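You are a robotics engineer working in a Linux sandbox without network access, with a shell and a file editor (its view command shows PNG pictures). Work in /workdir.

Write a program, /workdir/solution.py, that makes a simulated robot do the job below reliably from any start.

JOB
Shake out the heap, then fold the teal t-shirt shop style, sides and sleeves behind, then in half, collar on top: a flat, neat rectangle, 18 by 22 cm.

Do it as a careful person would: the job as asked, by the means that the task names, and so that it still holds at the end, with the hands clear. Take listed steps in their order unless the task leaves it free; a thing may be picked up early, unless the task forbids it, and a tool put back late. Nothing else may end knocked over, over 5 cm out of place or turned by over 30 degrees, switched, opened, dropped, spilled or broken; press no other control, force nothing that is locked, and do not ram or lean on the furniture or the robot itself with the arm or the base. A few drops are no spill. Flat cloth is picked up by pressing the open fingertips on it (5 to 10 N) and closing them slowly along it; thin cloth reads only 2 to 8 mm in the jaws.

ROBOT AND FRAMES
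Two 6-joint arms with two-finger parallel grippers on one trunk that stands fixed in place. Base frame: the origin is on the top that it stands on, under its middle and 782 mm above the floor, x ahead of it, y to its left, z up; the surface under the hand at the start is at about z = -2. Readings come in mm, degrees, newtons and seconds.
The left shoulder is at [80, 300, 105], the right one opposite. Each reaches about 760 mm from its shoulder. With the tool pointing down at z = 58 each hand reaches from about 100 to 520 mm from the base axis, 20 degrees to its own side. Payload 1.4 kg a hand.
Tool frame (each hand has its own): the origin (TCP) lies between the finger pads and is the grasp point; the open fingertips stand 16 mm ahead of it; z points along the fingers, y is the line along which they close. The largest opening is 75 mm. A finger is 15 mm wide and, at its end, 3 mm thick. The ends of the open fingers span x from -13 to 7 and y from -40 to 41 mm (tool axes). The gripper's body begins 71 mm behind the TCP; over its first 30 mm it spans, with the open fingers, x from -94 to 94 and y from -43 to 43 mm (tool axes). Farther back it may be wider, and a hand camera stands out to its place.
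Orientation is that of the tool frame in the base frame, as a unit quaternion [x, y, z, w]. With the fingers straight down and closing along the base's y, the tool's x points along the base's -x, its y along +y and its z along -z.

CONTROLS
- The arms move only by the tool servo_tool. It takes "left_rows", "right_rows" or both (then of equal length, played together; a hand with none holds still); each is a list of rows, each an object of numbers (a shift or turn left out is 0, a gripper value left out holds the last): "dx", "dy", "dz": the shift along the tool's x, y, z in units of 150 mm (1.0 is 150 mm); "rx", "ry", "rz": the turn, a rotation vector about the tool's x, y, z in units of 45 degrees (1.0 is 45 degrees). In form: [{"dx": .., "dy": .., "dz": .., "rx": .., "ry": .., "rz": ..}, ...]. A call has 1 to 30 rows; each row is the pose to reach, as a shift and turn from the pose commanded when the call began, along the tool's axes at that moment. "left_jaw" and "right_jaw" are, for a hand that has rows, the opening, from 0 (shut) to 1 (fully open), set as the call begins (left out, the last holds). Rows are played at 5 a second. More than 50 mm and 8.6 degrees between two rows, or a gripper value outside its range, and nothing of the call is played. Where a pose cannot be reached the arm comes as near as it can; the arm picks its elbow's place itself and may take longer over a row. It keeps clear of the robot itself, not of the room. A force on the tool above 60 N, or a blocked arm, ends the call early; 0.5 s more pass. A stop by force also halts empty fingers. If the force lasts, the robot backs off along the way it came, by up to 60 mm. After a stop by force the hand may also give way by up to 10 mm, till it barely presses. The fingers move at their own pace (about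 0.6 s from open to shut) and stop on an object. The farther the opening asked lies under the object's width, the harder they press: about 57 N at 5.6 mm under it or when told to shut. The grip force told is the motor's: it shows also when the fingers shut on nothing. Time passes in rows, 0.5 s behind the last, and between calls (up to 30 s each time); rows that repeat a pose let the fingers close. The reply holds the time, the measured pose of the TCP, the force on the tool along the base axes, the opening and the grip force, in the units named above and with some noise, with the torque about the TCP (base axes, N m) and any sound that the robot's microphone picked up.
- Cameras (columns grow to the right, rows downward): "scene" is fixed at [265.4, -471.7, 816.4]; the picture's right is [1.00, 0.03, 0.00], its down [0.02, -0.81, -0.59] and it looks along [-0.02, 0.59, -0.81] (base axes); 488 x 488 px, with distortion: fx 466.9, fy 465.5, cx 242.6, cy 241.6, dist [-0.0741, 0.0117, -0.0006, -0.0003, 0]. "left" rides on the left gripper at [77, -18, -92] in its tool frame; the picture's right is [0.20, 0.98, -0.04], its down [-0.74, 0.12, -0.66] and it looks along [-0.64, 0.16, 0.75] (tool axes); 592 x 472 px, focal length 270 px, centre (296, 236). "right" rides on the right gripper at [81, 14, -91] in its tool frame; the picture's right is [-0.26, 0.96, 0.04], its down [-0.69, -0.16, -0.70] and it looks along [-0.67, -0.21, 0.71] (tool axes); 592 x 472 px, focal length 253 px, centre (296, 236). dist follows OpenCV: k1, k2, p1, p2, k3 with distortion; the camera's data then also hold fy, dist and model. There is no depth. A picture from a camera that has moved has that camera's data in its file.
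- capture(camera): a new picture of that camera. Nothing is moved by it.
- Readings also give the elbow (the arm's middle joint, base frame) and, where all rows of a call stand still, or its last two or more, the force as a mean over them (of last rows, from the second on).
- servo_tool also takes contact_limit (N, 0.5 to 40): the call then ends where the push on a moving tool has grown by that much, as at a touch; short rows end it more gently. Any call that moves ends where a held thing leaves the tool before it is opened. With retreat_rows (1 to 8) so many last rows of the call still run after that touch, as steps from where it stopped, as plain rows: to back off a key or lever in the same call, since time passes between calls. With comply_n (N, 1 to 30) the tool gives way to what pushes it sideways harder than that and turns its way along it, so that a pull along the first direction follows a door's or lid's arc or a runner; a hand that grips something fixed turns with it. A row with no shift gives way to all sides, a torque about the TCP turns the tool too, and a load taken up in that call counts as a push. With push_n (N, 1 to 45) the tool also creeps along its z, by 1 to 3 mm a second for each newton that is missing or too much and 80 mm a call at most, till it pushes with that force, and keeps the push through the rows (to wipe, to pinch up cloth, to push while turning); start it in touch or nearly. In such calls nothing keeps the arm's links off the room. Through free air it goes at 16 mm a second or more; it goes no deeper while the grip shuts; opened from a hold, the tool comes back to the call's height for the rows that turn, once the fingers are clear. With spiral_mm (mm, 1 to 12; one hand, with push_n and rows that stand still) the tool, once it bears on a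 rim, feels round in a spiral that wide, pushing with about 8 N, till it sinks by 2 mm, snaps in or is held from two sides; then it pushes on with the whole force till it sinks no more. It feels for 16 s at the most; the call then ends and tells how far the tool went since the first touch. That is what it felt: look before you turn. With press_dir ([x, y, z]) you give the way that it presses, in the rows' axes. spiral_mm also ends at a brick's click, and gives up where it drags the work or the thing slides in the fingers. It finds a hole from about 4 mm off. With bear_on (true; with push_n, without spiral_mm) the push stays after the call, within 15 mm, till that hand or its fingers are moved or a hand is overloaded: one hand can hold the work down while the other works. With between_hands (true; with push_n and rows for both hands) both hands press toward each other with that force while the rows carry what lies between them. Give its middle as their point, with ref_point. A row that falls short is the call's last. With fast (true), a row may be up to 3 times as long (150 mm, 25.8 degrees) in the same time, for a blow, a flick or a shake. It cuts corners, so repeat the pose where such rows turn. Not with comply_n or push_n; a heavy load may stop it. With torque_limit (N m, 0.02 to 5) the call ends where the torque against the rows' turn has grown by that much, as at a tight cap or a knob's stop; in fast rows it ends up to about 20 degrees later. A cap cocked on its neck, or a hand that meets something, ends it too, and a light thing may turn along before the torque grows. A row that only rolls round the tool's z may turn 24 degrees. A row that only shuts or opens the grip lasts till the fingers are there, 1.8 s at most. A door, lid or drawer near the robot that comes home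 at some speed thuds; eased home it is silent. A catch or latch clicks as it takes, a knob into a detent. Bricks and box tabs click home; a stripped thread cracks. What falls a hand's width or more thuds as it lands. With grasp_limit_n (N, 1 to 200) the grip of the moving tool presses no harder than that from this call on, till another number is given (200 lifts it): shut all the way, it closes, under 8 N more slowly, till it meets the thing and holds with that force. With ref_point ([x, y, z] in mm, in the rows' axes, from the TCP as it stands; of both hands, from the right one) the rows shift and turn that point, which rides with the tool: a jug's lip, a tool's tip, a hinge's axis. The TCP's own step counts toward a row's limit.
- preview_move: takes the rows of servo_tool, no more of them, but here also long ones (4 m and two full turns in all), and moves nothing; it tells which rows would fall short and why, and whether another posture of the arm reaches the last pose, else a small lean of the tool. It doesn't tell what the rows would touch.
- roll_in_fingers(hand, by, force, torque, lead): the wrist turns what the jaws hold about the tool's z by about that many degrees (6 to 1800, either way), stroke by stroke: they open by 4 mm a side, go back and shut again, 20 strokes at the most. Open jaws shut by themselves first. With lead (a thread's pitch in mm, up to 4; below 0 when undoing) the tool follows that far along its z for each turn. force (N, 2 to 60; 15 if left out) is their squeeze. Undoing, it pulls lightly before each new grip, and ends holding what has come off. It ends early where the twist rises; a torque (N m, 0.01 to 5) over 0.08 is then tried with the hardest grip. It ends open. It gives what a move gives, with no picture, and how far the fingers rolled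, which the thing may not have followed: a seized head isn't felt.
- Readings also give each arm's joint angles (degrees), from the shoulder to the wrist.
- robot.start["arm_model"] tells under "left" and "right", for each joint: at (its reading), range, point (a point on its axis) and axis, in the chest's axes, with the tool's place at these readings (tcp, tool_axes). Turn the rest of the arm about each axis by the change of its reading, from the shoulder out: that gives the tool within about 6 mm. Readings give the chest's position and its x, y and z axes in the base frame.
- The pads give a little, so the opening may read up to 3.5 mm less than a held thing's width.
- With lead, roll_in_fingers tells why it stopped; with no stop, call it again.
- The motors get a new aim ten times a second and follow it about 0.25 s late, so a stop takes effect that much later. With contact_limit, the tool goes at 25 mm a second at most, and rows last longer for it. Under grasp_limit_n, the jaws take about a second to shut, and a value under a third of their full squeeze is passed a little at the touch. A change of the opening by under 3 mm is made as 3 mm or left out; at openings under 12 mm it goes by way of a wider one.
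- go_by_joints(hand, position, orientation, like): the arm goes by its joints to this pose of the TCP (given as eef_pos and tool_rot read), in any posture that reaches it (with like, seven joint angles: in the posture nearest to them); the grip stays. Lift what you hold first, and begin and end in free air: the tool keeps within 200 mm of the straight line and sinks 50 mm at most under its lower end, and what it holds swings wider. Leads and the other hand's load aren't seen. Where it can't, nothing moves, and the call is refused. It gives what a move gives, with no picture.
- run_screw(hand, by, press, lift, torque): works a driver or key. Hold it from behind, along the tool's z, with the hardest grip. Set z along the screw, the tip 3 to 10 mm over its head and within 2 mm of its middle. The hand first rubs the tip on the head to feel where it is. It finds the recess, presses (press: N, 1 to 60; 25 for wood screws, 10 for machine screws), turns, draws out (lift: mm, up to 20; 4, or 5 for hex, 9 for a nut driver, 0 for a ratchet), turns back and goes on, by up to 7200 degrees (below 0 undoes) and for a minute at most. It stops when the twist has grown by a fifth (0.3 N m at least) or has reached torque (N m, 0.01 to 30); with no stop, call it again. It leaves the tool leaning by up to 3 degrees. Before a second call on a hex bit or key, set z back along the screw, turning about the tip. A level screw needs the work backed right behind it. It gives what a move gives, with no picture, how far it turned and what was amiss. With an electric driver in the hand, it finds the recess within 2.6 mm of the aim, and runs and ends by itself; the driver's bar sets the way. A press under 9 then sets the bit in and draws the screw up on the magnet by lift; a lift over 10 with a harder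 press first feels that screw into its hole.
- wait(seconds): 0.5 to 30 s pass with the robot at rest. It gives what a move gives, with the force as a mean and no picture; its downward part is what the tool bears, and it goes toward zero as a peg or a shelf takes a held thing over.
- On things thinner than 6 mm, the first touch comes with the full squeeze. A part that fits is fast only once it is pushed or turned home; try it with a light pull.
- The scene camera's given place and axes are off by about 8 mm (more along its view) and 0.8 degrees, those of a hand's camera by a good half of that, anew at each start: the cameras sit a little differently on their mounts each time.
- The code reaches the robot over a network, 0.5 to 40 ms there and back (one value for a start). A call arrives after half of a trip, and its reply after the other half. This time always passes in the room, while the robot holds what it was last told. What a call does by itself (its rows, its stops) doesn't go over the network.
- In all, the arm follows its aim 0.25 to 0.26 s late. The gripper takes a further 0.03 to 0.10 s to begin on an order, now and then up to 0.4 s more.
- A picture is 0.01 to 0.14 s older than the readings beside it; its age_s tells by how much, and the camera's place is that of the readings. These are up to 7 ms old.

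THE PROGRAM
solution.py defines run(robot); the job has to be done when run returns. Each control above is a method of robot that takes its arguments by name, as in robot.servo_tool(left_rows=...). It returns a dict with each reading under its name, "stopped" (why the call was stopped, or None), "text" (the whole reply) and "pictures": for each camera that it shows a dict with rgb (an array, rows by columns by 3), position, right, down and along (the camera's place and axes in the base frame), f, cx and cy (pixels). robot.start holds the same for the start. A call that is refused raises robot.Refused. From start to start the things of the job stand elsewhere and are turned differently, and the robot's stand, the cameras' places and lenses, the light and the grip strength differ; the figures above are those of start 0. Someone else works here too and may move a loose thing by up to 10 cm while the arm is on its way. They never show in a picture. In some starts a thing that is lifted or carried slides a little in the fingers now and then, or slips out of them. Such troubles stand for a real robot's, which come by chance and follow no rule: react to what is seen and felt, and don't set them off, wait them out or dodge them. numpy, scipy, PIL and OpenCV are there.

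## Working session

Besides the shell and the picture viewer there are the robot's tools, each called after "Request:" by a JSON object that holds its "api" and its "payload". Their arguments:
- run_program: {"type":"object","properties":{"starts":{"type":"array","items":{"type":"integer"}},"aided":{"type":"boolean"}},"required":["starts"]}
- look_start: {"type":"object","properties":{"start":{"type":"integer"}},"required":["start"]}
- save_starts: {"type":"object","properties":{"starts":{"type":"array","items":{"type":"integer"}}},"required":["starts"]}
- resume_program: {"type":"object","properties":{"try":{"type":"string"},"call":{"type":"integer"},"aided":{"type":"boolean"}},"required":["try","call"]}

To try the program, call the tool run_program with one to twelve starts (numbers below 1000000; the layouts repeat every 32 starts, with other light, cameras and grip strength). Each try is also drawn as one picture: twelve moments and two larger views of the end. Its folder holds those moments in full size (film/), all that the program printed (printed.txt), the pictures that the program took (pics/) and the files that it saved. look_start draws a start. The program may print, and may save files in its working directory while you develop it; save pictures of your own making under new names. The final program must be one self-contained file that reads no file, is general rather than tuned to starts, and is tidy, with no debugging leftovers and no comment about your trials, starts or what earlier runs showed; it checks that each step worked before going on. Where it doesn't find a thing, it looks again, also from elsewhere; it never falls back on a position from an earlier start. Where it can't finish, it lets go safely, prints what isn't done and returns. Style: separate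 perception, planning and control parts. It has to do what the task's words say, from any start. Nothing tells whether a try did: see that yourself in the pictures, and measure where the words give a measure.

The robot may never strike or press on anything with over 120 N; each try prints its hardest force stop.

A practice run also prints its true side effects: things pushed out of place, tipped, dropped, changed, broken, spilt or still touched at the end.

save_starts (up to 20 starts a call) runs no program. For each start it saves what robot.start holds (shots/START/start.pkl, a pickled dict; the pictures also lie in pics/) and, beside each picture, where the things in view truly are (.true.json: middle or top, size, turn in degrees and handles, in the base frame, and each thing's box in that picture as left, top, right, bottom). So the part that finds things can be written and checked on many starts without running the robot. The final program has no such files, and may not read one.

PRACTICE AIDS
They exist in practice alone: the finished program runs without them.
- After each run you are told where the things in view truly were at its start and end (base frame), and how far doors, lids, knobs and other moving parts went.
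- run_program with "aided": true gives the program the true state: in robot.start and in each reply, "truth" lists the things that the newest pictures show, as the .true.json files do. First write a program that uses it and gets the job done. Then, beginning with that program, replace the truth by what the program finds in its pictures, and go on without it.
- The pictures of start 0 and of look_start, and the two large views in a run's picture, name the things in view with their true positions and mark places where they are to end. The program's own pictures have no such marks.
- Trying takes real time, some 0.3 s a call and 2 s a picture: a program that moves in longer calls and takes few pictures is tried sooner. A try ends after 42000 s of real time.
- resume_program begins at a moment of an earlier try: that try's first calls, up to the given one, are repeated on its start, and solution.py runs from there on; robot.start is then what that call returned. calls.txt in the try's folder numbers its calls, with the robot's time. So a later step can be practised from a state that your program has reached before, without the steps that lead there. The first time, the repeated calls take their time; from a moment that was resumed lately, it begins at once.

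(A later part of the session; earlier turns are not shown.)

```bash
cd /workdir && ls -la . src dev && wc -l src/* && cat build.sh && cat dev/wrap.py dev/exp5.py
```

```text
.:
total 108
drwxr-xr-x 10 agent agent  4096 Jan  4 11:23 .
drwxr-xr-x 22 root  root   4096 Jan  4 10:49 ..
drwxr-xr-x  2 agent agent  4096 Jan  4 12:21 __pycache__
-rwxr-xr-x  1 agent agent   275 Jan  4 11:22 build.sh
drwxr-xr-x  2 agent agent  4096 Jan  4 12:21 dev
drwxr-xr-x  2 agent agent  4096 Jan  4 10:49 pics
drwxr-xr-x 31 agent agent  4096 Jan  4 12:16 runs
drwxr-xr-x 34 agent agent  4096 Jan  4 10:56 shots
-rw-r--r--  1 agent agent 61726 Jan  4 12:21 solution.py
drwxr-xr-x  2 agent agent  4096 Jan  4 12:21 src
drwxr-xr-x  3 agent agent  4096 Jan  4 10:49 start0
drwxr-xr-x  2 agent agent  4096 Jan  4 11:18 view

dev:
total 264
drwxr-xr-x  2 agent agent  4096 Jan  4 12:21 .
drwxr-xr-x 10 agent agent  4096 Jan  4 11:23 ..
-rw-r--r--  1 agent agent  7300 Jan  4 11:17 calib0.py
-rw-r--r--  1 agent agent  4296 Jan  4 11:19 calib1.py
-rw-r--r--  1 agent agent  2724 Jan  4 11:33 caps.py
-rw-r--r--  1 agent agent  2252 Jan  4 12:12 chain.py
-rw-r--r--  1 agent agent  5478 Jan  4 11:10 ctl0.py
-rw-r--r--  1 agent agent  2856 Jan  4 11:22 exp1.py
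-rw-r--r--  1 agent agent  1297 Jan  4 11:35 exp2.py
-rw-r--r--  1 agent agent  1937 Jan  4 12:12 exp3.py
-rw-r--r--  1 agent agent   711 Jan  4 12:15 exp4.py
-rw-r--r--  1 agent agent  1334 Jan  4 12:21 exp5.py
-rw-r--r--  1 agent agent  2090 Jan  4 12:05 fake.py
-rw-r--r--  1 agent agent  1112 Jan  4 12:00 fit.py
-rw-r--r--  1 agent agent   448 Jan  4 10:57 info.py
-rw-r--r--  1 agent agent  3206 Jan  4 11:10 kin.py
-rw-r--r--  1 agent agent 44974 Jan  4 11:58 layouts.pkl
-rw-r--r--  1 agent agent 58024 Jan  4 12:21 lib.py
-rw-r--r--  1 agent agent   860 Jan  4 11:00 mont.py
-rw-r--r--  1 agent agent  2079 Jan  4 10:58 probe1.py
-rw-r--r--  1 agent agent  1331 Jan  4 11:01 probe2.py
-rw-r--r--  1 agent agent  2244 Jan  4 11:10 probe3.py
-rw-r--r--  1 agent agent  1084 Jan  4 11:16 probe4.py
-rw-r--r--  1 agent agent   344 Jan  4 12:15 res.py
-rw-r--r--  1 agent agent   851 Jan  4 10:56 sheet.py
-rw-r--r--  1 agent agent  1040 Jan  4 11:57 show.py
-rw-r--r--  1 agent agent  4544 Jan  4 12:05 skills.py
-rw-r--r--  1 agent agent   674 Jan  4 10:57 t1.py
-rw-r--r--  1 agent agent  1457 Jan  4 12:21 t10.py
-rw-r--r--  1 agent agent   737 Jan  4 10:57 t2.py
-rw-r--r--  1 agent agent   266 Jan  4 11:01 t3.py
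-rw-r--r--  1 agent agent   665 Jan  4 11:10 t4.py
-rw-r--r--  1 agent agent  1142 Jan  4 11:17 t5.py
-rw-r--r--  1 agent agent  1021 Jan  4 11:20 t6.py
-rw-r--r--  1 agent agent   545 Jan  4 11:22 t7.py
-rw-r--r--  1 agent agent   522 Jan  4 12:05 t8.py
-rw-r--r--  1 agent agent   578 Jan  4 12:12 t9.py
-rw-r--r--  1 agent agent  2368 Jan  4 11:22 wrap.py

src:
total 84
drwxr-xr-x  2 agent agent  4096 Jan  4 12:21 .
drwxr-xr-x 10 agent agent  4096 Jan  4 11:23 ..
-rw-r--r--  1 agent agent   682 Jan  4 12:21 00_head.py
-rw-r--r--  1 agent agent  6131 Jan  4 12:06 10_arm.py
-rw-r--r--  1 agent agent 10025 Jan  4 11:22 20_camera.py
-rw-r--r--  1 agent agent  9575 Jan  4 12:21 25_cloth.py
-rw-r--r--  1 agent agent  6640 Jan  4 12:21 30_motion.py
-rw-r--r--  1 agent agent  5302 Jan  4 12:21 35_places.py
-rw-r--r--  1 agent agent  8151 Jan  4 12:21 38_choice.py
-rw-r--r--  1 agent agent  5619 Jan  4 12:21 40_control.py
-rw-r--r--  1 agent agent  5899 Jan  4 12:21 45_skills.py
   26 src/00_head.py
  145 src/10_arm.py
  203 src/20_camera.py
  193 src/25_cloth.py
  135 src/30_motion.py
   95 src/35_places.py
  146 src/38_choice.py
  119 src/40_control.py
  118 src/45_skills.py
 1180 total
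#!/bin/bash
# usage: build.sh [extra file]  -> development build;  build.sh final -> tidy build
cd /workdir
if [ "$1" = final ]; then cat src/*.py > solution.py; else cat src/*.py "$@" dev/wrap.py > solution.py; fi
cat src/*.py > dev/lib.py
python3 -m py_compile solution.py

# ---------------- development wrapper ----------------
import time as _time, pickle as _pickle, builtins as _b, traceback as _tb
np.set_printoptions(precision=1, suppress=True, linewidth=200)
cv2.setNumThreads(1)
_STATE = dict(n=0, truth=None, t0=_time.time())
def print(*a):
    with open('log.txt', 'a') as f: _b.print(*a, file=f)
def truth():
    return _STATE['truth']
class _Logged:
    def __init__(s, robot):
        s.robot = robot; s.start = robot.start; s.Refused = robot.Refused; s.last = robot.start
        if 'left_eef_pos' not in s.start: s.start = s.wait(seconds=0.5)
        s.note(s.start)
    def note(s, r):
        t = [t for t in (r.get('truth') or []) if 'shirt' in t['name']]
        if t: _STATE['truth'] = t[0]
        return t[0] if t else None
    def __getattr__(s, name):
        def call(**k):
            _STATE['n'] += 1; n = _STATE['n']
            r = getattr(s.robot, name)(**k); t = s.note(r)
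            if name == 'capture':
                pic = dict(r['pictures'][k['camera']]); pic['rgb'] = cv2.imencode('.png', pic['rgb'])[1]
                _pickle.dump(dict(cam=k['camera'], pic=pic, read={a: b for a, b in s.last.items() if a not in ('pictures', 'truth')}, truth=t), open('cap%03d.pkl' % n, 'wb'))
            elif 'left_eef_pos' in r:
                s.last = r
                f = lambda v: '[' + ' '.join('%.0f' % x for x in v) + ']'
                print('  #%d t%.1f w%.0f' % (n, r['t'], _time.time() - _STATE['t0']), *['%s%s F%s w%.1f' % (h[0], f(r[h + '_eef_pos']), f(r[h + '_wrist_force']), r[h + '_width']) for h in HANDS],
                      ('| ' + ''.join(map(f, t['own_corners'] + [t['neck']])) + ' %.2f %.0f' % (t['lies_open'], t['top_z'])) if t else '')
                extra = [l for l in r['text'].split('\n') if not l.startswith(('left_', 'right_', 't:', 'chest', 'stops so')) and 'joints allow' not in l]
                if extra: print('     !', *extra)
            return r
        return call
_fit = Calibration.fit
def _fit2(self, views):
    ok = _fit(self, views); np.save('cal.npy', self.values); print('calibrated', ok, 'table %.1f' % self.table, np.degrees(self.values[1:7]), np.degrees(self.values[13:19])); return ok
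Calibration.fit = _fit2
_run = run
def run(robot):
    try: _run(_Logged(robot))
    except Exception:
        print(_tb.format_exc()); _b.print(_tb.format_exc()[-300:])
def run(robot):
    rig = Rig(robot); rig.calibrate(); H = Handler(rig); drawn = []
    for step in range(8):
        try:
            cloth = rig.look(); P = Planner(rig.space, cloth); M = P.match
            print('LOOK', _STATE['n'], 'area %.2f cover %.2f edge %.2f' % (cloth.area / PATTERN_AREA, M.cover, M.on_edge.mean()), 'up', P.face_up, 'hemward %.0f' % np.degrees(M.layout.hemward))
            if P.face_up is False and M.cover > .85 and abs(wrap(M.layout.hemward)) < .4: return
            ends = cloth.ends(); plan = None
            if len(drawn) != 1 and (norm(ends[0] - ends[1]) > 340 and step or cloth.area > .42 * PATTERN_AREA): plan = next(P.spreads(), None)
            if plan:
                drawn = []
                print('PLAN', plan.name, {h: g.xy for h, g in plan.grips.items()}, 'end', plan.lay.end, 'turn %.0f' % np.degrees(plan.lay.turn), plan.lay.sense, plan.flips)
                H.spread(cloth, plan)
            else:
                grips = P.single_grip(norm(cloth.outline - (drawn[-1] if drawn else cloth.middle)))
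                print('PLAN draw', {h: g.xy for h, g in grips.items()})
                drawn.append(H.draw_out(cloth, grips))
        except Setback as e:
            print('SETBACK', e, _tb.format_exc().split('\n')[3::3]); H.recover()
    rig.look(); print('LOOK', _STATE['n'])
```

```bash
cd /workdir && cat src/00_head.py src/10_arm.py src/20_camera.py
```

```text
"""Shakes out a heaped t-shirt and folds it shop style with two arms.

Parts: geometry and arm model, perception, planning, control, and the job's steps.
Lengths are mm in the base frame and angles radians, unless a name says otherwise.
"""
import collections
import contextlib
import functools
import itertools

import cv2
import numpy as np
from scipy import ndimage
from scipy.spatial import cKDTree
from scipy.spatial.transform import Rotation

HANDS = ("left", "right")
SIDE = {"left": 1.0, "right": -1.0}
OTHER = {"left": "right", "right": "left"}
UP = np.array([0.0, 0.0, 1.0])


class Setback(Exception):
    """A step did not work; the shirt has to be looked at anew."""


# ======================================================================================================
# Geometry and arm model
# ======================================================================================================

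def about(axis, angle):
    """The rotation matrix about a coordinate axis, for one angle or an array of them."""
    i, j = (axis + 1) % 3, (axis + 2) % 3
    turn = np.zeros(np.shape(angle) + (3, 3))
    turn[..., axis, axis] = 1
    turn[..., i, i] = turn[..., j, j] = np.cos(angle)
    turn[..., j, i] = np.sin(angle)
    turn[..., i, j] = -turn[..., j, i]
    return turn


rx, ry, rz = (functools.partial(about, axis) for axis in range(3))


def wrap(angle, period=2 * np.pi):
    return (angle + period / 2) % period - period / 2


def norm(v):
    return np.linalg.norm(v, axis=-1)


def unit(v):
    v = np.asarray(v, float)
    return v / max(norm(v), 1e-9)


def across(v):
    """The plane vector a quarter turn to the left of v."""
    return np.array([-v[1], v[0]])


def heading(v):
    return np.arctan2(v[1], v[0])


def bearing(a):
    return np.array([np.cos(a), np.sin(a)])


def turn_between(a, b):
    return np.arccos(np.clip((np.sum(a * b) - 1) / 2, -1, 1))


SHOULDER = np.array([20.0, 0.0, 105.0])
UPPER_ARM, FOREARM, FOREARM_BEND, WRIST_LINK = 264.0, 252.2, np.radians(13.76), 74.1
WRIST_TO_TCP = np.array([44.0, 0.0, 166.1])
JOINT_LOW = np.radians([-140.0, -40.0, 6.0, -86.0, -86.0, -115.0])
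JOINT_HIGH = np.radians([140.0, 115.0, 170.0, 86.0, 86.0, 115.0])
JOINT_HOME = np.radians([0.0, 25.0, 72.0, 83.0, 0.0, 0.0])
MIRROR = {"left": np.ones(6), "right": np.array([-1.0, 1, 1, 1, -1, -1])}
FINGER_TIP = np.array([[-13.0, 0.0, 16.0], [7.0, 0.0, 16.0]])
JAW_SPAN = 75.0
# Spheres (x, y, z, radius) round the hand, in the tool frame, and round the wrist motor, in its link's frame.
HAND_BALLS = np.array([[-3, 0, 2, 16], [-15, 0, -28, 30], [-40, 0, -62, 48], [-44, 0, -88, 62],
                       [-44, 0, -130, 40], [-44, 0, -166, 45], [12, 0, -122, 22], [48, 0, -112, 24],
                       [86, 0, -102, 38]], float)
WRIST_BALLS = np.array([[-62, 0, 0, 52], [-45, 0, -45, 42]], float)
BALL_RADII = np.r_[HAND_BALLS[:, 3], WRIST_BALLS[:, 3], 60, 70, 62, 55, 50, 45, np.full(6, 40.0)]
WRIST_BALL, FIRST_ARM_BALL = 5, len(HAND_BALLS) + len(WRIST_BALLS)


class Arm:
    """Kinematics of one arm. Joint vectors are motor angles; `offset` is what the links truly differ by."""

    def __init__(self, hand, offset=np.zeros(6)):
        self.hand = hand
        self.base = np.array([60.0, 300.0 * SIDE[hand], 0.0])
        self.origin, self.offset = self.base, np.zeros(6)
        if offset.any():
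            self.origin = self.base + self.pose(JOINT_HOME)[0] - self.pose(JOINT_HOME + offset)[0]
            self.offset = offset

    def read(self, reading):
        j, s = reading[self.hand + "_joint angles"], SIDE[self.hand]
        return np.radians([-s * j[0], j[1], j[3], j[4], -s * (j[5] - 90), -s * j[6]])

    def _chain(self, q):
        q = q + self.offset
        yaw = rz(q[0])
        shoulder = self.origin + yaw @ SHOULDER
        elbow = shoulder + yaw @ ry(q[1])[:, 2] * UPPER_ARM
        knuckle = elbow + yaw @ ry(q[1] + q[2] - FOREARM_BEND)[:, 2] * FOREARM
        link = yaw @ ry(q[1] + q[2] + q[3])
        return shoulder, elbow, knuckle, knuckle + link[:, 2] * WRIST_LINK, link, link @ rx(q[4]) @ rz(q[5])

    def pose(self, q):
        """Place and axes of the tool."""
        *_, wrist, _, axes = self._chain(q)
        return wrist + axes @ WRIST_TO_TCP, axes

    def balls(self, q):
        """Centres of the spheres that cover the arm, in the order of BALL_RADII."""
        shoulder, elbow, knuckle, wrist, link, axes = self._chain(q)
        s = np.arange(6)[:, None] / 5
        return np.vstack([wrist + (WRIST_TO_TCP + HAND_BALLS[:, :3]) @ axes.T, wrist + WRIST_BALLS[:, :3] @ link.T,
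                          elbow + s * (knuckle - elbow), shoulder + s * (elbow - shoulder)])

    def solve(self, place, axes):
        """Joints for a pose of the tool, or None."""
        wrist = place - axes @ WRIST_TO_TCP - self.origin
        yaw = heading(wrist)
        local = rz(-yaw) @ axes
        swing = -np.arcsin(np.clip(local[1, 2], -1, 1))
        pitch = (np.arctan2(local[0, 2], local[2, 2]) + 1.2) % (2 * np.pi) - 1.2
        roll = heading((ry(pitch) @ rx(swing)).T @ local[:, 0])
        out = np.hypot(wrist[0], wrist[1]) - SHOULDER[0] - WRIST_LINK * np.sin(pitch)
        lift, bend = self._two_links(out, wrist[2] - SHOULDER[2] - WRIST_LINK * np.cos(pitch), FOREARM)
        q = np.array([yaw, lift, bend + FOREARM_BEND, pitch - lift - bend - FOREARM_BEND, swing, roll]) - self.offset
        return q if allowed(q) else None

    def solve_place(self, place, wrists):
        """For rows of the three wrist joints: the joints that put the TCP at a place, and the tool's axes."""
        flex, swing, roll = (wrists + self.offset[3:]).T
        link = ry(flex)
        hand = link @ rx(swing) @ rz(roll)
        x, y, z = (ry(-FOREARM_BEND)[:, 2] * FOREARM + link[:, :, 2] * WRIST_LINK + hand @ WRIST_TO_TCP).T
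        aim = place - self.origin
        out = np.sqrt(np.maximum(aim[0] ** 2 + aim[1] ** 2 - y ** 2, 0))
        lift, bend = self._two_links(np.where(out > 0, out, np.nan) - SHOULDER[0], aim[2] - SHOULDER[2], np.hypot(x, z))
        yaw, bend = heading(aim) - np.arctan2(y, out), bend - np.arctan2(x, z)
        return np.c_[yaw, lift, bend, flex, swing, roll] - self.offset, rz(yaw) @ ry(lift + bend) @ hand

    @staticmethod
    def _two_links(out, rise, second):
        c = (out ** 2 + rise ** 2 - UPPER_ARM ** 2 - second ** 2) / (2 * UPPER_ARM * second)
        bend = np.arccos(np.where(np.abs(c) < 0.985, c, np.nan))
        return np.arctan2(out, rise) - np.arctan2(second * np.sin(bend), UPPER_ARM + second * c), bend


def allowed(q):
    return np.all((q >= JOINT_LOW - 1e-6) & (q <= JOINT_HIGH + 1e-6), axis=-1)


NOMINAL = {hand: Arm(hand) for hand in HANDS}


def gap_between(balls_a, balls_b):
    return (norm(balls_a[:, None] - balls_b) - BALL_RADII[:, None] - BALL_RADII).min()


# ======================================================================================================
# Perception: cameras and their calibration on the table's grain
# ======================================================================================================

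CELL, MAP_CORNER, MAP_SHAPE = 2.0, np.array([780.0, 560.0]), (410, 530)
MAP_X, MAP_Y = np.meshgrid(*(np.float32(c - CELL * np.arange(n)) for c, n in zip(MAP_CORNER, MAP_SHAPE)),
                           indexing="ij")
SPHERE = np.array([unit(np.array(c) - 1) for c in np.ndindex(3, 3, 3)])


def cell_to_xy(cells):
    return MAP_CORNER - CELL * np.asarray(cells, float)[..., ::-1]


def xy_to_cell(xy):
    return ((MAP_CORNER - np.asarray(xy, float)[..., :2]) / CELL)[..., ::-1]


def disc(radius):
    size = 2 * int(round(radius / CELL)) + 1
    return cv2.getStructuringElement(cv2.MORPH_ELLIPSE, (size, size))


def grow(mask, radius):
    """Dilates a map mask by so many mm; erodes it where the radius is below 0."""
    return (cv2.dilate if radius > 0 else cv2.erode)(mask.astype(np.uint8), disc(abs(radius))) > 0


class View:
    """One picture with its camera's model and the pixels that the robot does not hide."""

    def __init__(self, camera, picture, reading):
        self.camera = camera
        self.rgb = np.ascontiguousarray(picture["rgb"])
        self.focal = np.array([picture["f"], picture.get("fy", picture["f"])])
        self.centre = np.array([picture["cx"], picture["cy"]])
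        self.k1, self.k2 = picture.get("dist", (0.0, 0.0))[:2]
        axes = np.array([picture["right"], picture["down"], picture["along"]]).T
        self.given = np.array(picture["position"], float), Rotation.from_matrix(axes).as_matrix()
        self.place, self.axes = self.given
        self.joints = {hand: NOMINAL[hand].read(reading) for hand in HANDS}
        self.free = np.full(self.rgb.shape[:2], 255, np.uint8)
        for solid in self._robot_solids(reading):
            pixels, depth = self.project(solid)
            if np.sum(depth > 5) > 2:
                outline = cv2.convexHull(np.clip(pixels[depth > 5], -9000, 9000).astype(np.int32))
                cv2.fillConvexPoly(self.free, outline, 0)

    def _robot_solids(self, reading):
        yield UP * 30 + 62 * SPHERE
        yield np.vstack([UP * z + 30 * SPHERE for z in (60, 300)])
        for hand, arm in NOMINAL.items():
            first = FIRST_ARM_BALL if hand == self.camera else 0
            for centre, radius in zip(arm.balls(self.joints[hand])[first:], BALL_RADII[first:]):
                yield centre + radius * SPHERE
            yield np.vstack([arm.base + UP * z + 45 * SPHERE for z in (30, 70)])
        if self.camera in HANDS:
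            tcp, axes = NOMINAL[self.camera].pose(self.joints[self.camera])
            finger = np.array([(x, y, z) for xs, ys, z in (((-14, 11), (-5, 8), 20), ((-70, -10), (-5, 30), -46),
                                                           ((-70, -10), (-5, 30), -70)) for x in xs for y in ys], float)
            finger[:, 1] += reading[self.camera + "_width"] / 2
            body = np.array(list(itertools.product((-85, -8), (-55, 55), (-60, -125))))
            for solid in (finger, finger * [1, -1, 1], body):
                yield tcp + solid @ axes.T

    def project(self, points):
        local = (points - self.place) @ self.axes
        plain = local[..., :2] / np.maximum(local[..., 2:], 1)
        if self.k1:
            r2 = np.minimum(np.sum(plain ** 2, -1, keepdims=True), 1.0)
            plain = plain * (1 + self.k1 * r2 + self.k2 * r2 ** 2)
        return plain * self.focal + self.centre, local[..., 2]

    def rays_to(self, xy, z):
        """Directions, in the camera's frame, toward points of a level plane."""
        return (np.c_[xy, np.full(len(xy), z)] - self.place) @ self.axes

    def on_plane(self, z):
        """The picture laid on the map at height z, and where it is seen."""
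        pixels, depth = self.project(np.dstack([MAP_X, MAP_Y, np.full(MAP_SHAPE, z, np.float32)]))
        pixels[depth < 1] = -9
        flat = cv2.remap(np.dstack([self.rgb, self.free]), pixels.astype(np.float32), None, cv2.INTER_LINEAR)
        return flat[..., :3].astype(np.float32), flat[..., 3] > 250


def grain(view, z):
    """Contrast-normalised texture of the bare table in a view, and where it is valid."""
    rgb, seen = view.on_plane(z)
    bare = rgb[..., 2] < 0.95 * np.maximum(rgb[..., 0], 0.8 * rgb[..., 1])
    valid = grow(seen & bare & (np.abs(MAP_Y) < 440) & (MAP_X < 680), -4).astype(np.float32)

    def blur(image, sigma):
        return cv2.GaussianBlur(image * valid, (0, 0), sigma) / (cv2.GaussianBlur(valid, (0, 0), sigma) + 1e-4)

    grey = np.log(rgb.mean(-1) + 10)
    detail = blur(grey, 0.7) - blur(grey, 3)
    return detail / np.sqrt(blur(detail ** 2, 3) + 1e-4) * valid, valid


def match_grain(first, second, reach, half=18):
    """Pairs of map places that show the same patch of table in two textures, or None."""
    (a, a_valid), (b, b_valid) = first, second
    b = np.pad(b, reach)
    pairs = []
    for i, j in itertools.product(*(range(half, n - half, 24) for n in MAP_SHAPE)):
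        patch = np.s_[i - half:i + half + 1, j - half:j + half + 1]
        if a_valid[patch].mean() < 0.8 or b_valid[patch].mean() < 0.6:
            continue
        around = b[i - half:i + half + 1 + 2 * reach, j - half:j + half + 1 + 2 * reach]
        score = cv2.matchTemplate(around, a[patch], cv2.TM_CCORR) / (np.sum(a[patch] ** 2) + 1e-6)
        _, top, _, (u, v) = cv2.minMaxLoc(score)
        if top > 0.35 and 0 < u < 2 * reach and 0 < v < 2 * reach:
            du, dv = (0.5 * (lo - hi) / (lo - 2 * top + hi - 1e-9)
                      for lo, hi in ((score[v, u - 1], score[v, u + 1]), (score[v - 1, u], score[v + 1, u])))
            pairs.append(((j, i), (j + u + du - reach, i + v + dv - reach)))
    if len(pairs) < 10:
        return None
    pairs = np.array(pairs, np.float32)
    fit, agree = cv2.findHomography(pairs[:, 0], pairs[:, 1], cv2.RANSAC, 1.2)
    if fit is None or agree.sum() < max(10, 0.3 * len(pairs)):
        return None
    return cell_to_xy(pairs[agree.ravel() > 0])


class Calibration:
    """Table height, joint offsets and camera mounts, adjusted till all views agree on the table's grain."""

    HAND_SPREAD = np.r_[np.radians([0.2, 0.2, 0.2, 2.5, 2, 2]), np.radians([0.3] * 3), [4.0] * 3]
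    SCENE_SPREAD = np.r_[np.radians([0.5] * 3), 6, 6, 8]
    PLAY_SPREAD = np.radians([0.1, 0.1, 0.1, 0.3, 0.3, 0.3])
    SPREAD = np.r_[4.0, HAND_SPREAD, HAND_SPREAD, SCENE_SPREAD]
    SLOTS = {"left": np.arange(1, 13), "right": np.arange(13, 25), "scene": np.arange(25, 31)}
    TABLE_GUESS = -4.0

    def __init__(self):
        self.values = np.zeros(len(self.SPREAD))

    @property
    def table(self):
        return self.TABLE_GUESS + self.values[0]

    def arm(self, hand):
        return Arm(hand, self.values[self.SLOTS[hand]][:6])

    def correct(self, view):
        view.place, view.axes = self._camera(view, np.r_[self.values[self.SLOTS[view.camera]], np.zeros(6)])
        return view

    def fit(self, views):
        """Adjusts the values; tells whether both hands' pictures could be tied together."""
        for reach in (36, 6):
            textures = [grain(self.correct(view), self.table) for view in views]
            links = []
            for i, j in itertools.combinations(range(len(views)), 2):
                pairs = match_grain(textures[i], textures[j], reach)
                if pairs is not None:
                    links.append([(k, views[k].rays_to(pairs[:, n], self.table)) for n, k in enumerate((i, j))])
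            tied = [views[k].camera for link in links for k, _ in link]
            if min(tied.count(hand) for hand in HANDS) < 6:
                return False
            self._adjust(views, links)
        return True

    @staticmethod
    def _camera(view, x):
        place, axes = view.given
        if view.camera == "scene":
            return place + x[3:6], Rotation.from_rotvec(x[:3]).as_matrix() @ axes
        q = view.joints[view.camera]
        read_tcp, read_axes = NOMINAL[view.camera].pose(q)
        tcp, tool = Arm(view.camera, x[:6]).pose(q + x[12:])
        turn = tool @ read_axes.T
        return tcp + turn @ (place - read_tcp) + tool @ x[9:12], turn @ axes @ Rotation.from_rotvec(x[6:9]).as_matrix()

    def _adjust(self, views, links, step=1e-3):
        def hit(camera, rays, z):
            way = rays @ camera[1].T
            return camera[0][:2] + way[:, :2] * (z - camera[0][2]) / way[:, 2:]

        shared = len(self.SPREAD)
        spread = np.r_[self.SPREAD, np.tile(self.PLAY_SPREAD, len(views))]
        slots = [np.r_[self.SLOTS[view.camera], shared + 6 * i + np.arange(6)] for i, view in enumerate(views)]
        x = np.zeros(len(spread))
        for tolerance in (30, 15, 6, 2, 2):
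            z = self.TABLE_GUESS + x[0] * spread[0]
            cameras = [[self._camera(view, (x[k] + nudge) * spread[k]) for nudge in step * np.eye(len(k) + 1)[:, 1:]]
                       for view, k in zip(views, slots)]
            normal, slope = np.eye(len(x)), -x
            for link in links:
                jacobian, miss = np.zeros((len(link[0][1]), 2, len(x))), 0
                for sign, (i, rays) in zip((1, -1), link):
                    hits = np.array([hit(camera, rays, z) for camera in cameras[i]])
                    miss = miss + sign * hits[0]
                    jacobian[:, :, slots[i]] += sign * (hits[1:] - hits[0]).transpose(1, 2, 0) / step
                    jacobian[:, :, 0] += sign * (hit(cameras[i][0], rays, z + spread[0]) - hits[0])
                weight = 0.25 / (1 + (norm(miss) / tolerance) ** 2)
                weighted = (jacobian * weight[:, None, None]).reshape(-1, len(x))
                normal += weighted.T @ jacobian.reshape(-1, len(x))
                slope = slope - weighted.T @ miss.ravel()
            x = x + np.linalg.solve(normal, slope)
        self.values = (x * spread)[:shared]
```

```bash
cd /workdir && cat src/25_cloth.py src/30_motion.py
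```

```text
# ======================================================================================================
# Perception: the shirt on the table
# ======================================================================================================

def tints(rgb):
    """Logarithmic green-over-red and blue-over-green of a picture."""
    level = np.log(np.asarray(rgb, np.float32) + 8)
    return level[..., 1] - level[..., 0], level[..., 2] - level[..., 1]


def is_teal(rgb):
    green, blue = tints(rgb)
    return (green > 0.14) & (blue > -0.55 * green - 0.02) & (blue < 0.7 * green)


def is_foreign(rgb):
    """Colours that the wooden table does not have."""
    green, blue = tints(rgb)
    return (green > 0.1) | (green + blue > 0.35)


def is_robot(rgb):
    green, blue = tints(rgb)
    return (np.abs(green) < 0.13) & (np.abs(blue) < 0.15) & (rgb.mean(-1) < 105)


def largest_part(mask):
    count, labels, stats, _ = cv2.connectedComponentsWithStats(mask.astype(np.uint8))
    return labels == 1 + np.argmax(stats[1:, cv2.CC_STAT_AREA]) if count > 1 else np.zeros_like(mask, bool)


def outline_of(mask, spacing=4.0):
    """The outer edge of a map mask as evenly spaced places, anticlockwise seen from above."""
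    contours, _ = cv2.findContours(mask.astype(np.uint8), cv2.RETR_EXTERNAL, cv2.CHAIN_APPROX_NONE)
    edge = ndimage.gaussian_filter1d(cell_to_xy(max(contours, key=len)[:, 0]), 1.5, axis=0, mode="wrap")
    edge = np.vstack([edge, edge[:1]])
    way = np.r_[0, np.cumsum(norm(np.diff(edge, axis=0)))]
    at = np.linspace(0, way[-1], max(int(way[-1] / spacing), 8), endpoint=False)
    return np.c_[np.interp(at, way, edge[:, 0]), np.interp(at, way, edge[:, 1])]


def sample(image, xy):
    cells = np.round(xy_to_cell(xy)).astype(int)
    return image[np.clip(cells[..., 1], 0, MAP_SHAPE[0] - 1), np.clip(cells[..., 0], 0, MAP_SHAPE[1] - 1)]


def normals_of(outline, reach=3):
    """Outward directions along an anticlockwise outline."""
    along = np.roll(outline, -reach, 0) - np.roll(outline, reach, 0)
    return np.c_[along[:, 1], -along[:, 0]] / np.maximum(norm(along), 1e-9)[:, None]


def distance_to(mask):
    return CELL * cv2.distanceTransform((~mask).astype(np.uint8), cv2.DIST_L2, 5)


def paint(polygon):
    return cv2.fillPoly(np.zeros(MAP_SHAPE, np.uint8), [np.round(8 * xy_to_cell(polygon)).astype(np.int32)], 1, shift=3) > 0


class Cloth:
    """The shirt's footprint on the table, merged from several views, and the other things round it."""

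    def __init__(self, views, table):
        self.views = views
        self.layers = [(rgb, seen & ~is_robot(rgb)) for rgb, seen in (view.on_plane(table + 4) for view in views)]
        self.looks = sum(seen.astype(int) for _, seen in self.layers)
        teal = largest_part(grow(grow(self._agreed(is_teal, 2), 4), -4))
        self.mask = ndimage.binary_fill_holes(teal)
        self.print_area = np.sum(grow(self.mask & ~teal & (self.looks > 0), -4)) * CELL ** 2
        self.others = self._agreed(is_foreign, 8) & ~grow(self.mask, 8)
        self.standing = self.others & self._agreed(lambda rgb: tints(rgb)[1] > 0.1, 6)
        self.area = self.mask.sum() * CELL ** 2
        if self.area > 0:
            self.middle = np.array([MAP_X[self.mask].mean(), MAP_Y[self.mask].mean()], float)
            self.outline = outline_of(self.mask)
            self.normals = normals_of(self.outline)

    def _agreed(self, test, least):
        votes = sum((test(rgb) & seen).astype(int) for rgb, seen in self.layers)
        return grow(grow(votes > 0.6 * self.looks, -least), least)

    def fully_seen(self):
        return self.area > 0 and np.mean(sample(self.looks, self.outline + 12 * self.normals) < 2) < 0.03

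    def ends(self):
        """The two places on the edge that lie farthest apart."""
        apart = norm(self.outline[:, None] - self.outline)
        return self.outline[list(np.unravel_index(apart.argmax(), apart.shape))]

    def inward(self, xy, radius=45.0):
        """The direction from a place on the edge into the cloth."""
        near = self.mask & (np.hypot(MAP_X - xy[0], MAP_Y - xy[1]) < radius)
        return unit(np.array([MAP_X[near].mean(), MAP_Y[near].mean()]) - xy if near.any() else self.middle - xy)

    def corners(self, radius=40.0):
        """Places where the edge juts out, each with the angle that the cloth fills round it."""
        kernel = disc(radius).astype(np.float32)
        filled = 2 * np.pi * sample(cv2.filter2D(self.mask.astype(np.float32), -1, kernel / kernel.sum()), self.outline)
        filled = ndimage.gaussian_filter1d(filled, 1.0, mode="wrap")
        sharpest = (filled == ndimage.minimum_filter1d(filled, 19, mode="wrap")) & (filled < np.radians(160))
        return list(zip(self.outline[sharpest], filled[sharpest]))

    def tip_near(self, xy, direction, radius):
        """The edge's farthest place in a direction, within a radius of xy, or None."""
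        near = self.outline[norm(self.outline - xy) < radius]
        return near[np.argmax(near @ direction)] if len(near) else None


# Half of the flat shirt, as (across, from the hem up); the other half is its mirror image.
HEM_CORNER, ARMPIT, CUFF_LOW, CUFF_HIGH, SHOULDER_END, NECK_SIDE, NECK = HALF_SHIRT = np.array(
    [[156.0, 0], [156, 250], [193, 231], [245, 306], [153, 377], [53, 430], [0, 419]])
PATTERN = np.vstack([HALF_SHIRT, HALF_SHIRT[-2::-1] * [-1, 1]])
PATTERN_AREA = cv2.contourArea(PATTERN.astype(np.float32))
PATTERN_MIDDLE = np.array([0.0, 215.0])
PATTERN_EDGE = np.vstack([np.linspace(a, b, int(norm(b - a) / 4), endpoint=False)
                          for a, b in zip(PATTERN, np.roll(PATTERN, -1, 0))])
PATTERN_NORMALS = normals_of(PATTERN_EDGE, 2)


class Layout:
    """Where the flat pattern lies on the table: its middle, the heading from collar to hem, and its size."""

    def __init__(self, middle, hemward, scale=1.0):
        self.middle, self.hemward, self.scale = np.asarray(middle, float), hemward, scale
        self.axes = np.array([across(bearing(hemward)), -bearing(hemward)])

    def place(self, points):
        return self.middle + self.scale * (np.asarray(points, float) - PATTERN_MIDDLE) @ self.axes

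    def local(self, xy):
        return PATTERN_MIDDLE + (xy - self.middle) @ self.axes.T / self.scale


class Match:
    """The layout of the pattern that best explains a footprint, and how well it does."""

    def __init__(self, cloth):
        self.cloth = cloth
        self.layout = max(map(self._refine, self._guesses()), key=self._score)
        self.inside = paint(self.layout.place(PATTERN))
        self.cover = np.sum(self.inside & cloth.mask) / self.inside.sum()
        self.spill = np.sum(cloth.mask & ~grow(self.inside, 8)) / self.inside.sum()
        self.on_edge = self._agreement(self.layout) > 0.5

    def follows(self, a, b):
        """The share of the pattern's edge from corner a to corner b along which the cloth's edge runs."""
        return self.on_edge[norm(PATTERN_EDGE - a) + norm(PATTERN_EDGE - b) < norm(a - b) + 0.1].mean()

    def _guesses(self, count=12, step=8.0):
        outline, normals = self.cloth.outline[::2] - self.cloth.middle, self.cloth.normals[::2]
        bins = np.arange(-240, 241, step)
        peaks = []
        for hemward in np.radians(np.arange(0, 360, 4)):
            trial = Layout((0, 0), hemward)
            i, j = np.nonzero(normals @ (PATTERN_NORMALS[::2] @ trial.axes).T > np.cos(np.radians(15)))
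            shifts = outline[i] - trial.place(PATTERN_EDGE[::2])[j]
            votes = cv2.GaussianBlur(np.histogram2d(*shifts.T, bins=(bins, bins))[0], (0, 0), 1.2)
            _, top, _, cell = cv2.minMaxLoc(votes.T)
            peaks.append((top, Layout(self.cloth.middle + bins[list(cell)] + step / 2, hemward)))
        tops = np.array([top for top, _ in peaks])
        best = np.flatnonzero(tops == ndimage.maximum_filter1d(tops, 3, mode="wrap"))
        return [peaks[k][1] for k in best[np.argsort(-tops[best])][:count]]

    def _pairs(self, layout):
        """For each place on the pattern's edge: the offset to the cloth's edge, and how alike they run."""
        edge, normals = layout.place(PATTERN_EDGE), PATTERN_NORMALS @ layout.axes
        nearest = cKDTree(self.cloth.outline).query(edge)[1]
        alike = np.clip((np.sum(normals * self.cloth.normals[nearest], 1) - 0.8) / 0.15, 0, 1)
        return edge, normals, self.cloth.outline[nearest] - edge, alike

    def _refine(self, layout):
        for tolerance in (20, 14, 10, 7, 7):
            edge, normals, offset, alike = self._pairs(layout)
            arm = edge - layout.middle
            jacobian = np.c_[normals, arm[:, 0] * normals[:, 1] - arm[:, 1] * normals[:, 0], np.sum(arm * normals, 1)]
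            weighted = jacobian.T * alike * np.exp(-0.5 * (norm(offset) / tolerance) ** 2)
            prior = np.array([0.5, 0.5, 1e4, 1e6])
            change = np.linalg.solve(weighted @ jacobian + np.diag(prior),
                                     weighted @ np.sum(offset * normals, 1) + prior * [0, 0, 0, 1 - layout.scale])
            layout = Layout(layout.middle + change[:2], layout.hemward + change[2],
                            np.clip(layout.scale + change[3], 0.93, 1.07))
        return layout

    def _agreement(self, layout):
        _, _, offset, alike = self._pairs(layout)
        return alike * np.exp(-0.5 * (norm(offset) / 10) ** 2)

    def _score(self, layout):
        spill = np.sum(self.cloth.mask & ~paint(layout.place(PATTERN))) * CELL ** 2
        return self._agreement(layout).mean() - 2 * spill / PATTERN_AREA


# ======================================================================================================
# Planning: postures and paths
# ======================================================================================================

ARM_GAP = 25.0
ROW_SHIFT, ROW_TURN = 48.0, np.radians(8.3)
WRIST_GRID = np.radians(list(itertools.product(range(1, 86, 12), range(-45, 46, 15), range(-96, 97, 16))))
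WRIST_NUDGES = np.radians(list(itertools.product(range(-9, 10, 3), repeat=3)))
Grip = collections.namedtuple("Grip", "xy axes")


def tool_axes(facing, lean=0.0):
    """Fingers down with the camera looking toward the heading `facing`, then swung out that way by `lean`."""
    return rz(facing) @ ry(np.pi - lean)


def posture(hand, degrees):
    return np.radians(degrees) * MIRROR[hand]


class Space:
    """Knows where the arms may be, and finds postures and paths there."""

    def __init__(self, calibration):
        self.arms = {hand: calibration.arm(hand) for hand in HANDS}
        self.table = calibration.table

    def margin(self, hand, q):
        """Least room between an arm and the table, the mast, its own foot and axis, and the room's sides."""
        arm = self.arms[hand]
        balls = arm.balls(q)
        ahead, radii = balls[:FIRST_ARM_BALL], BALL_RADII[:FIRST_ARM_BALL]
        foot = np.vstack([balls[-6:-2], arm.base + UP * 20, arm.base + UP * 60])
        low = balls[:, 2] - BALL_RADII < 300
        return min((ahead[2:, 2] - radii[2:]).min() - self.table + 8,
                   (norm(balls[:, :2]) - BALL_RADII - np.where(balls[:, 2] - BALL_RADII < 90, 55, 30)).min(),
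                   (norm(ahead[:, None] - foot) - radii[:, None]).min() - 30,
                   (balls[WRIST_BALL] - arm.base)[:2] @ bearing(q[0]) - 55,
                   470 - (np.abs(balls[low, 1]) + BALL_RADII[low]).max())

    def gap(self, joints):
        return gap_between(*(self.arms[hand].balls(joints[hand]) for hand in HANDS))

    def outward(self, hand, place):
        return heading(place[:2] - self.arms[hand].base[:2])

    def solve(self, hand, place, axes):
        q = self.arms[hand].solve(np.asarray(place, float), axes)
        return q if q is not None and self.margin(hand, q) > 0 else None

    def nearest(self, hand, place, axes):
        """Joints for a place, with the tool turned away from the wanted axes as little as the arm needs."""
        best = self.solve(hand, place, axes)
        if best is not None:
            return best
        wrists = WRIST_GRID
        for _ in range(2):
            joints, tools = self.arms[hand].solve_place(place, wrists)
            usable = allowed(joints)
            likeness = np.sum(tools[usable] * axes * [0.2, 0.4, 1.0], axis=(1, 2)) - 0.2 * joints[usable, 4] ** 2
            best = next((q for q in joints[usable][np.argsort(-likeness)[:800]] if self.margin(hand, q) > 0), None)
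            if best is None:
                raise Setback("a place is out of reach")
            wrists = best[3:] + WRIST_NUDGES
        return best

    def touching(self, xy, axes, height=0.0):
        """The TCP's place when the fingertips stand over xy, `height` above the table."""
        tips = FINGER_TIP @ axes.T
        return np.r_[xy - tips.mean(0)[:2], self.table + height - tips[:, 2].min()]

    def over(self, hand, xy, axes, height):
        """Joints that put the fingertips over xy, with the tool as near to the wanted axes as may be."""
        for _ in range(2):
            q = self.nearest(hand, self.touching(np.asarray(xy, float), axes, height), axes)
            axes = self.arms[hand].pose(q)[1]
        return q

    def stations(self, grips, height):
        return {hand: self.over(hand, *grip, height) for hand, grip in grips.items()}

    def pinches(self, hand, xy, closing, slack=np.radians(30), lean=np.radians(10)):
        """Grips at xy with the jaws about along `closing`, best first, with their costs."""
        found = []
        for flip, twist in itertools.product((-1, 1), np.arange(-slack, slack + 1e-6, np.radians(15))):
            facing = heading(closing) + flip * np.pi / 2 + twist
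            for tilt in sorted(np.radians(np.arange(-30, 41, 5)), key=lambda a: abs(a - lean)):
                axes = tool_axes(facing, tilt)
                q = self.solve(hand, self.touching(xy, axes, -6), axes)
                if q is not None and self.solve(hand, self.touching(xy, axes, 25), axes) is not None:
                    found.append((abs(twist) + abs(tilt - lean) + 0.25 * q[5] ** 2, Grip(xy, axes)))
                    break
        return sorted(found, key=lambda item: item[0])

    def path(self, start, goal, straight=True, pace=1.0):
        """Rows of joints for both arms from start to goal; with `straight` the TCPs keep to lines."""
        def between(hand, s):
            q = start[hand] + s * (goal[hand] - start[hand])
            if straight and s < 1:
                a, b = ends[hand]
                on_line = self.arms[hand].solve_place(a + s * (b - a), q[None, 3:])[0][0]
                return on_line if allowed(on_line) else q
            return q

        def strain(hand, rows):
            poses = [NOMINAL[hand].pose(q) for q in rows]
            return max(max(norm(b[0] - a[0]) / (ROW_SHIFT * pace), turn_between(a[1], b[1]) / (ROW_TURN * max(pace, 1)))
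                       for a, b in zip(poses, poses[1:]))

        ends = {hand: [self.arms[hand].pose(q[hand])[0] for q in (start, goal)] for hand in goal}
        count = 1
        while count < 200:
            rows = {hand: [between(hand, k / count) for k in range(1, count + 1)] for hand in goal}
            worst = max(strain(hand, [start[hand]] + rows[hand]) for hand in goal)
            if worst <= 1:
                return [{**start, **{hand: rows[hand][k] for hand in goal}} for k in range(count)]
            count = max(count + 1, int(count * worst))
        if straight:
            return self.path(start, goal, False, pace)
        raise Setback("no path was found")

    def is_clear(self, start, rows):
        """Whether rows keep their distances, or at least come no nearer than the start is."""
        least_gap = min(ARM_GAP, self.gap(start) - 3)
        least = {hand: min(0.0, self.margin(hand, start[hand])) - 6 for hand in HANDS}
        return all(self.gap(row) > least_gap and all(self.margin(hand, row[hand]) > least[hand] for hand in HANDS)
                   for row in rows)

    def route(self, start, stations, straight=True, pace=1.0):
        rows = []
        for goal in stations:
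            rows += self.path(rows[-1] if rows else start, goal, straight, pace)
        return rows
```

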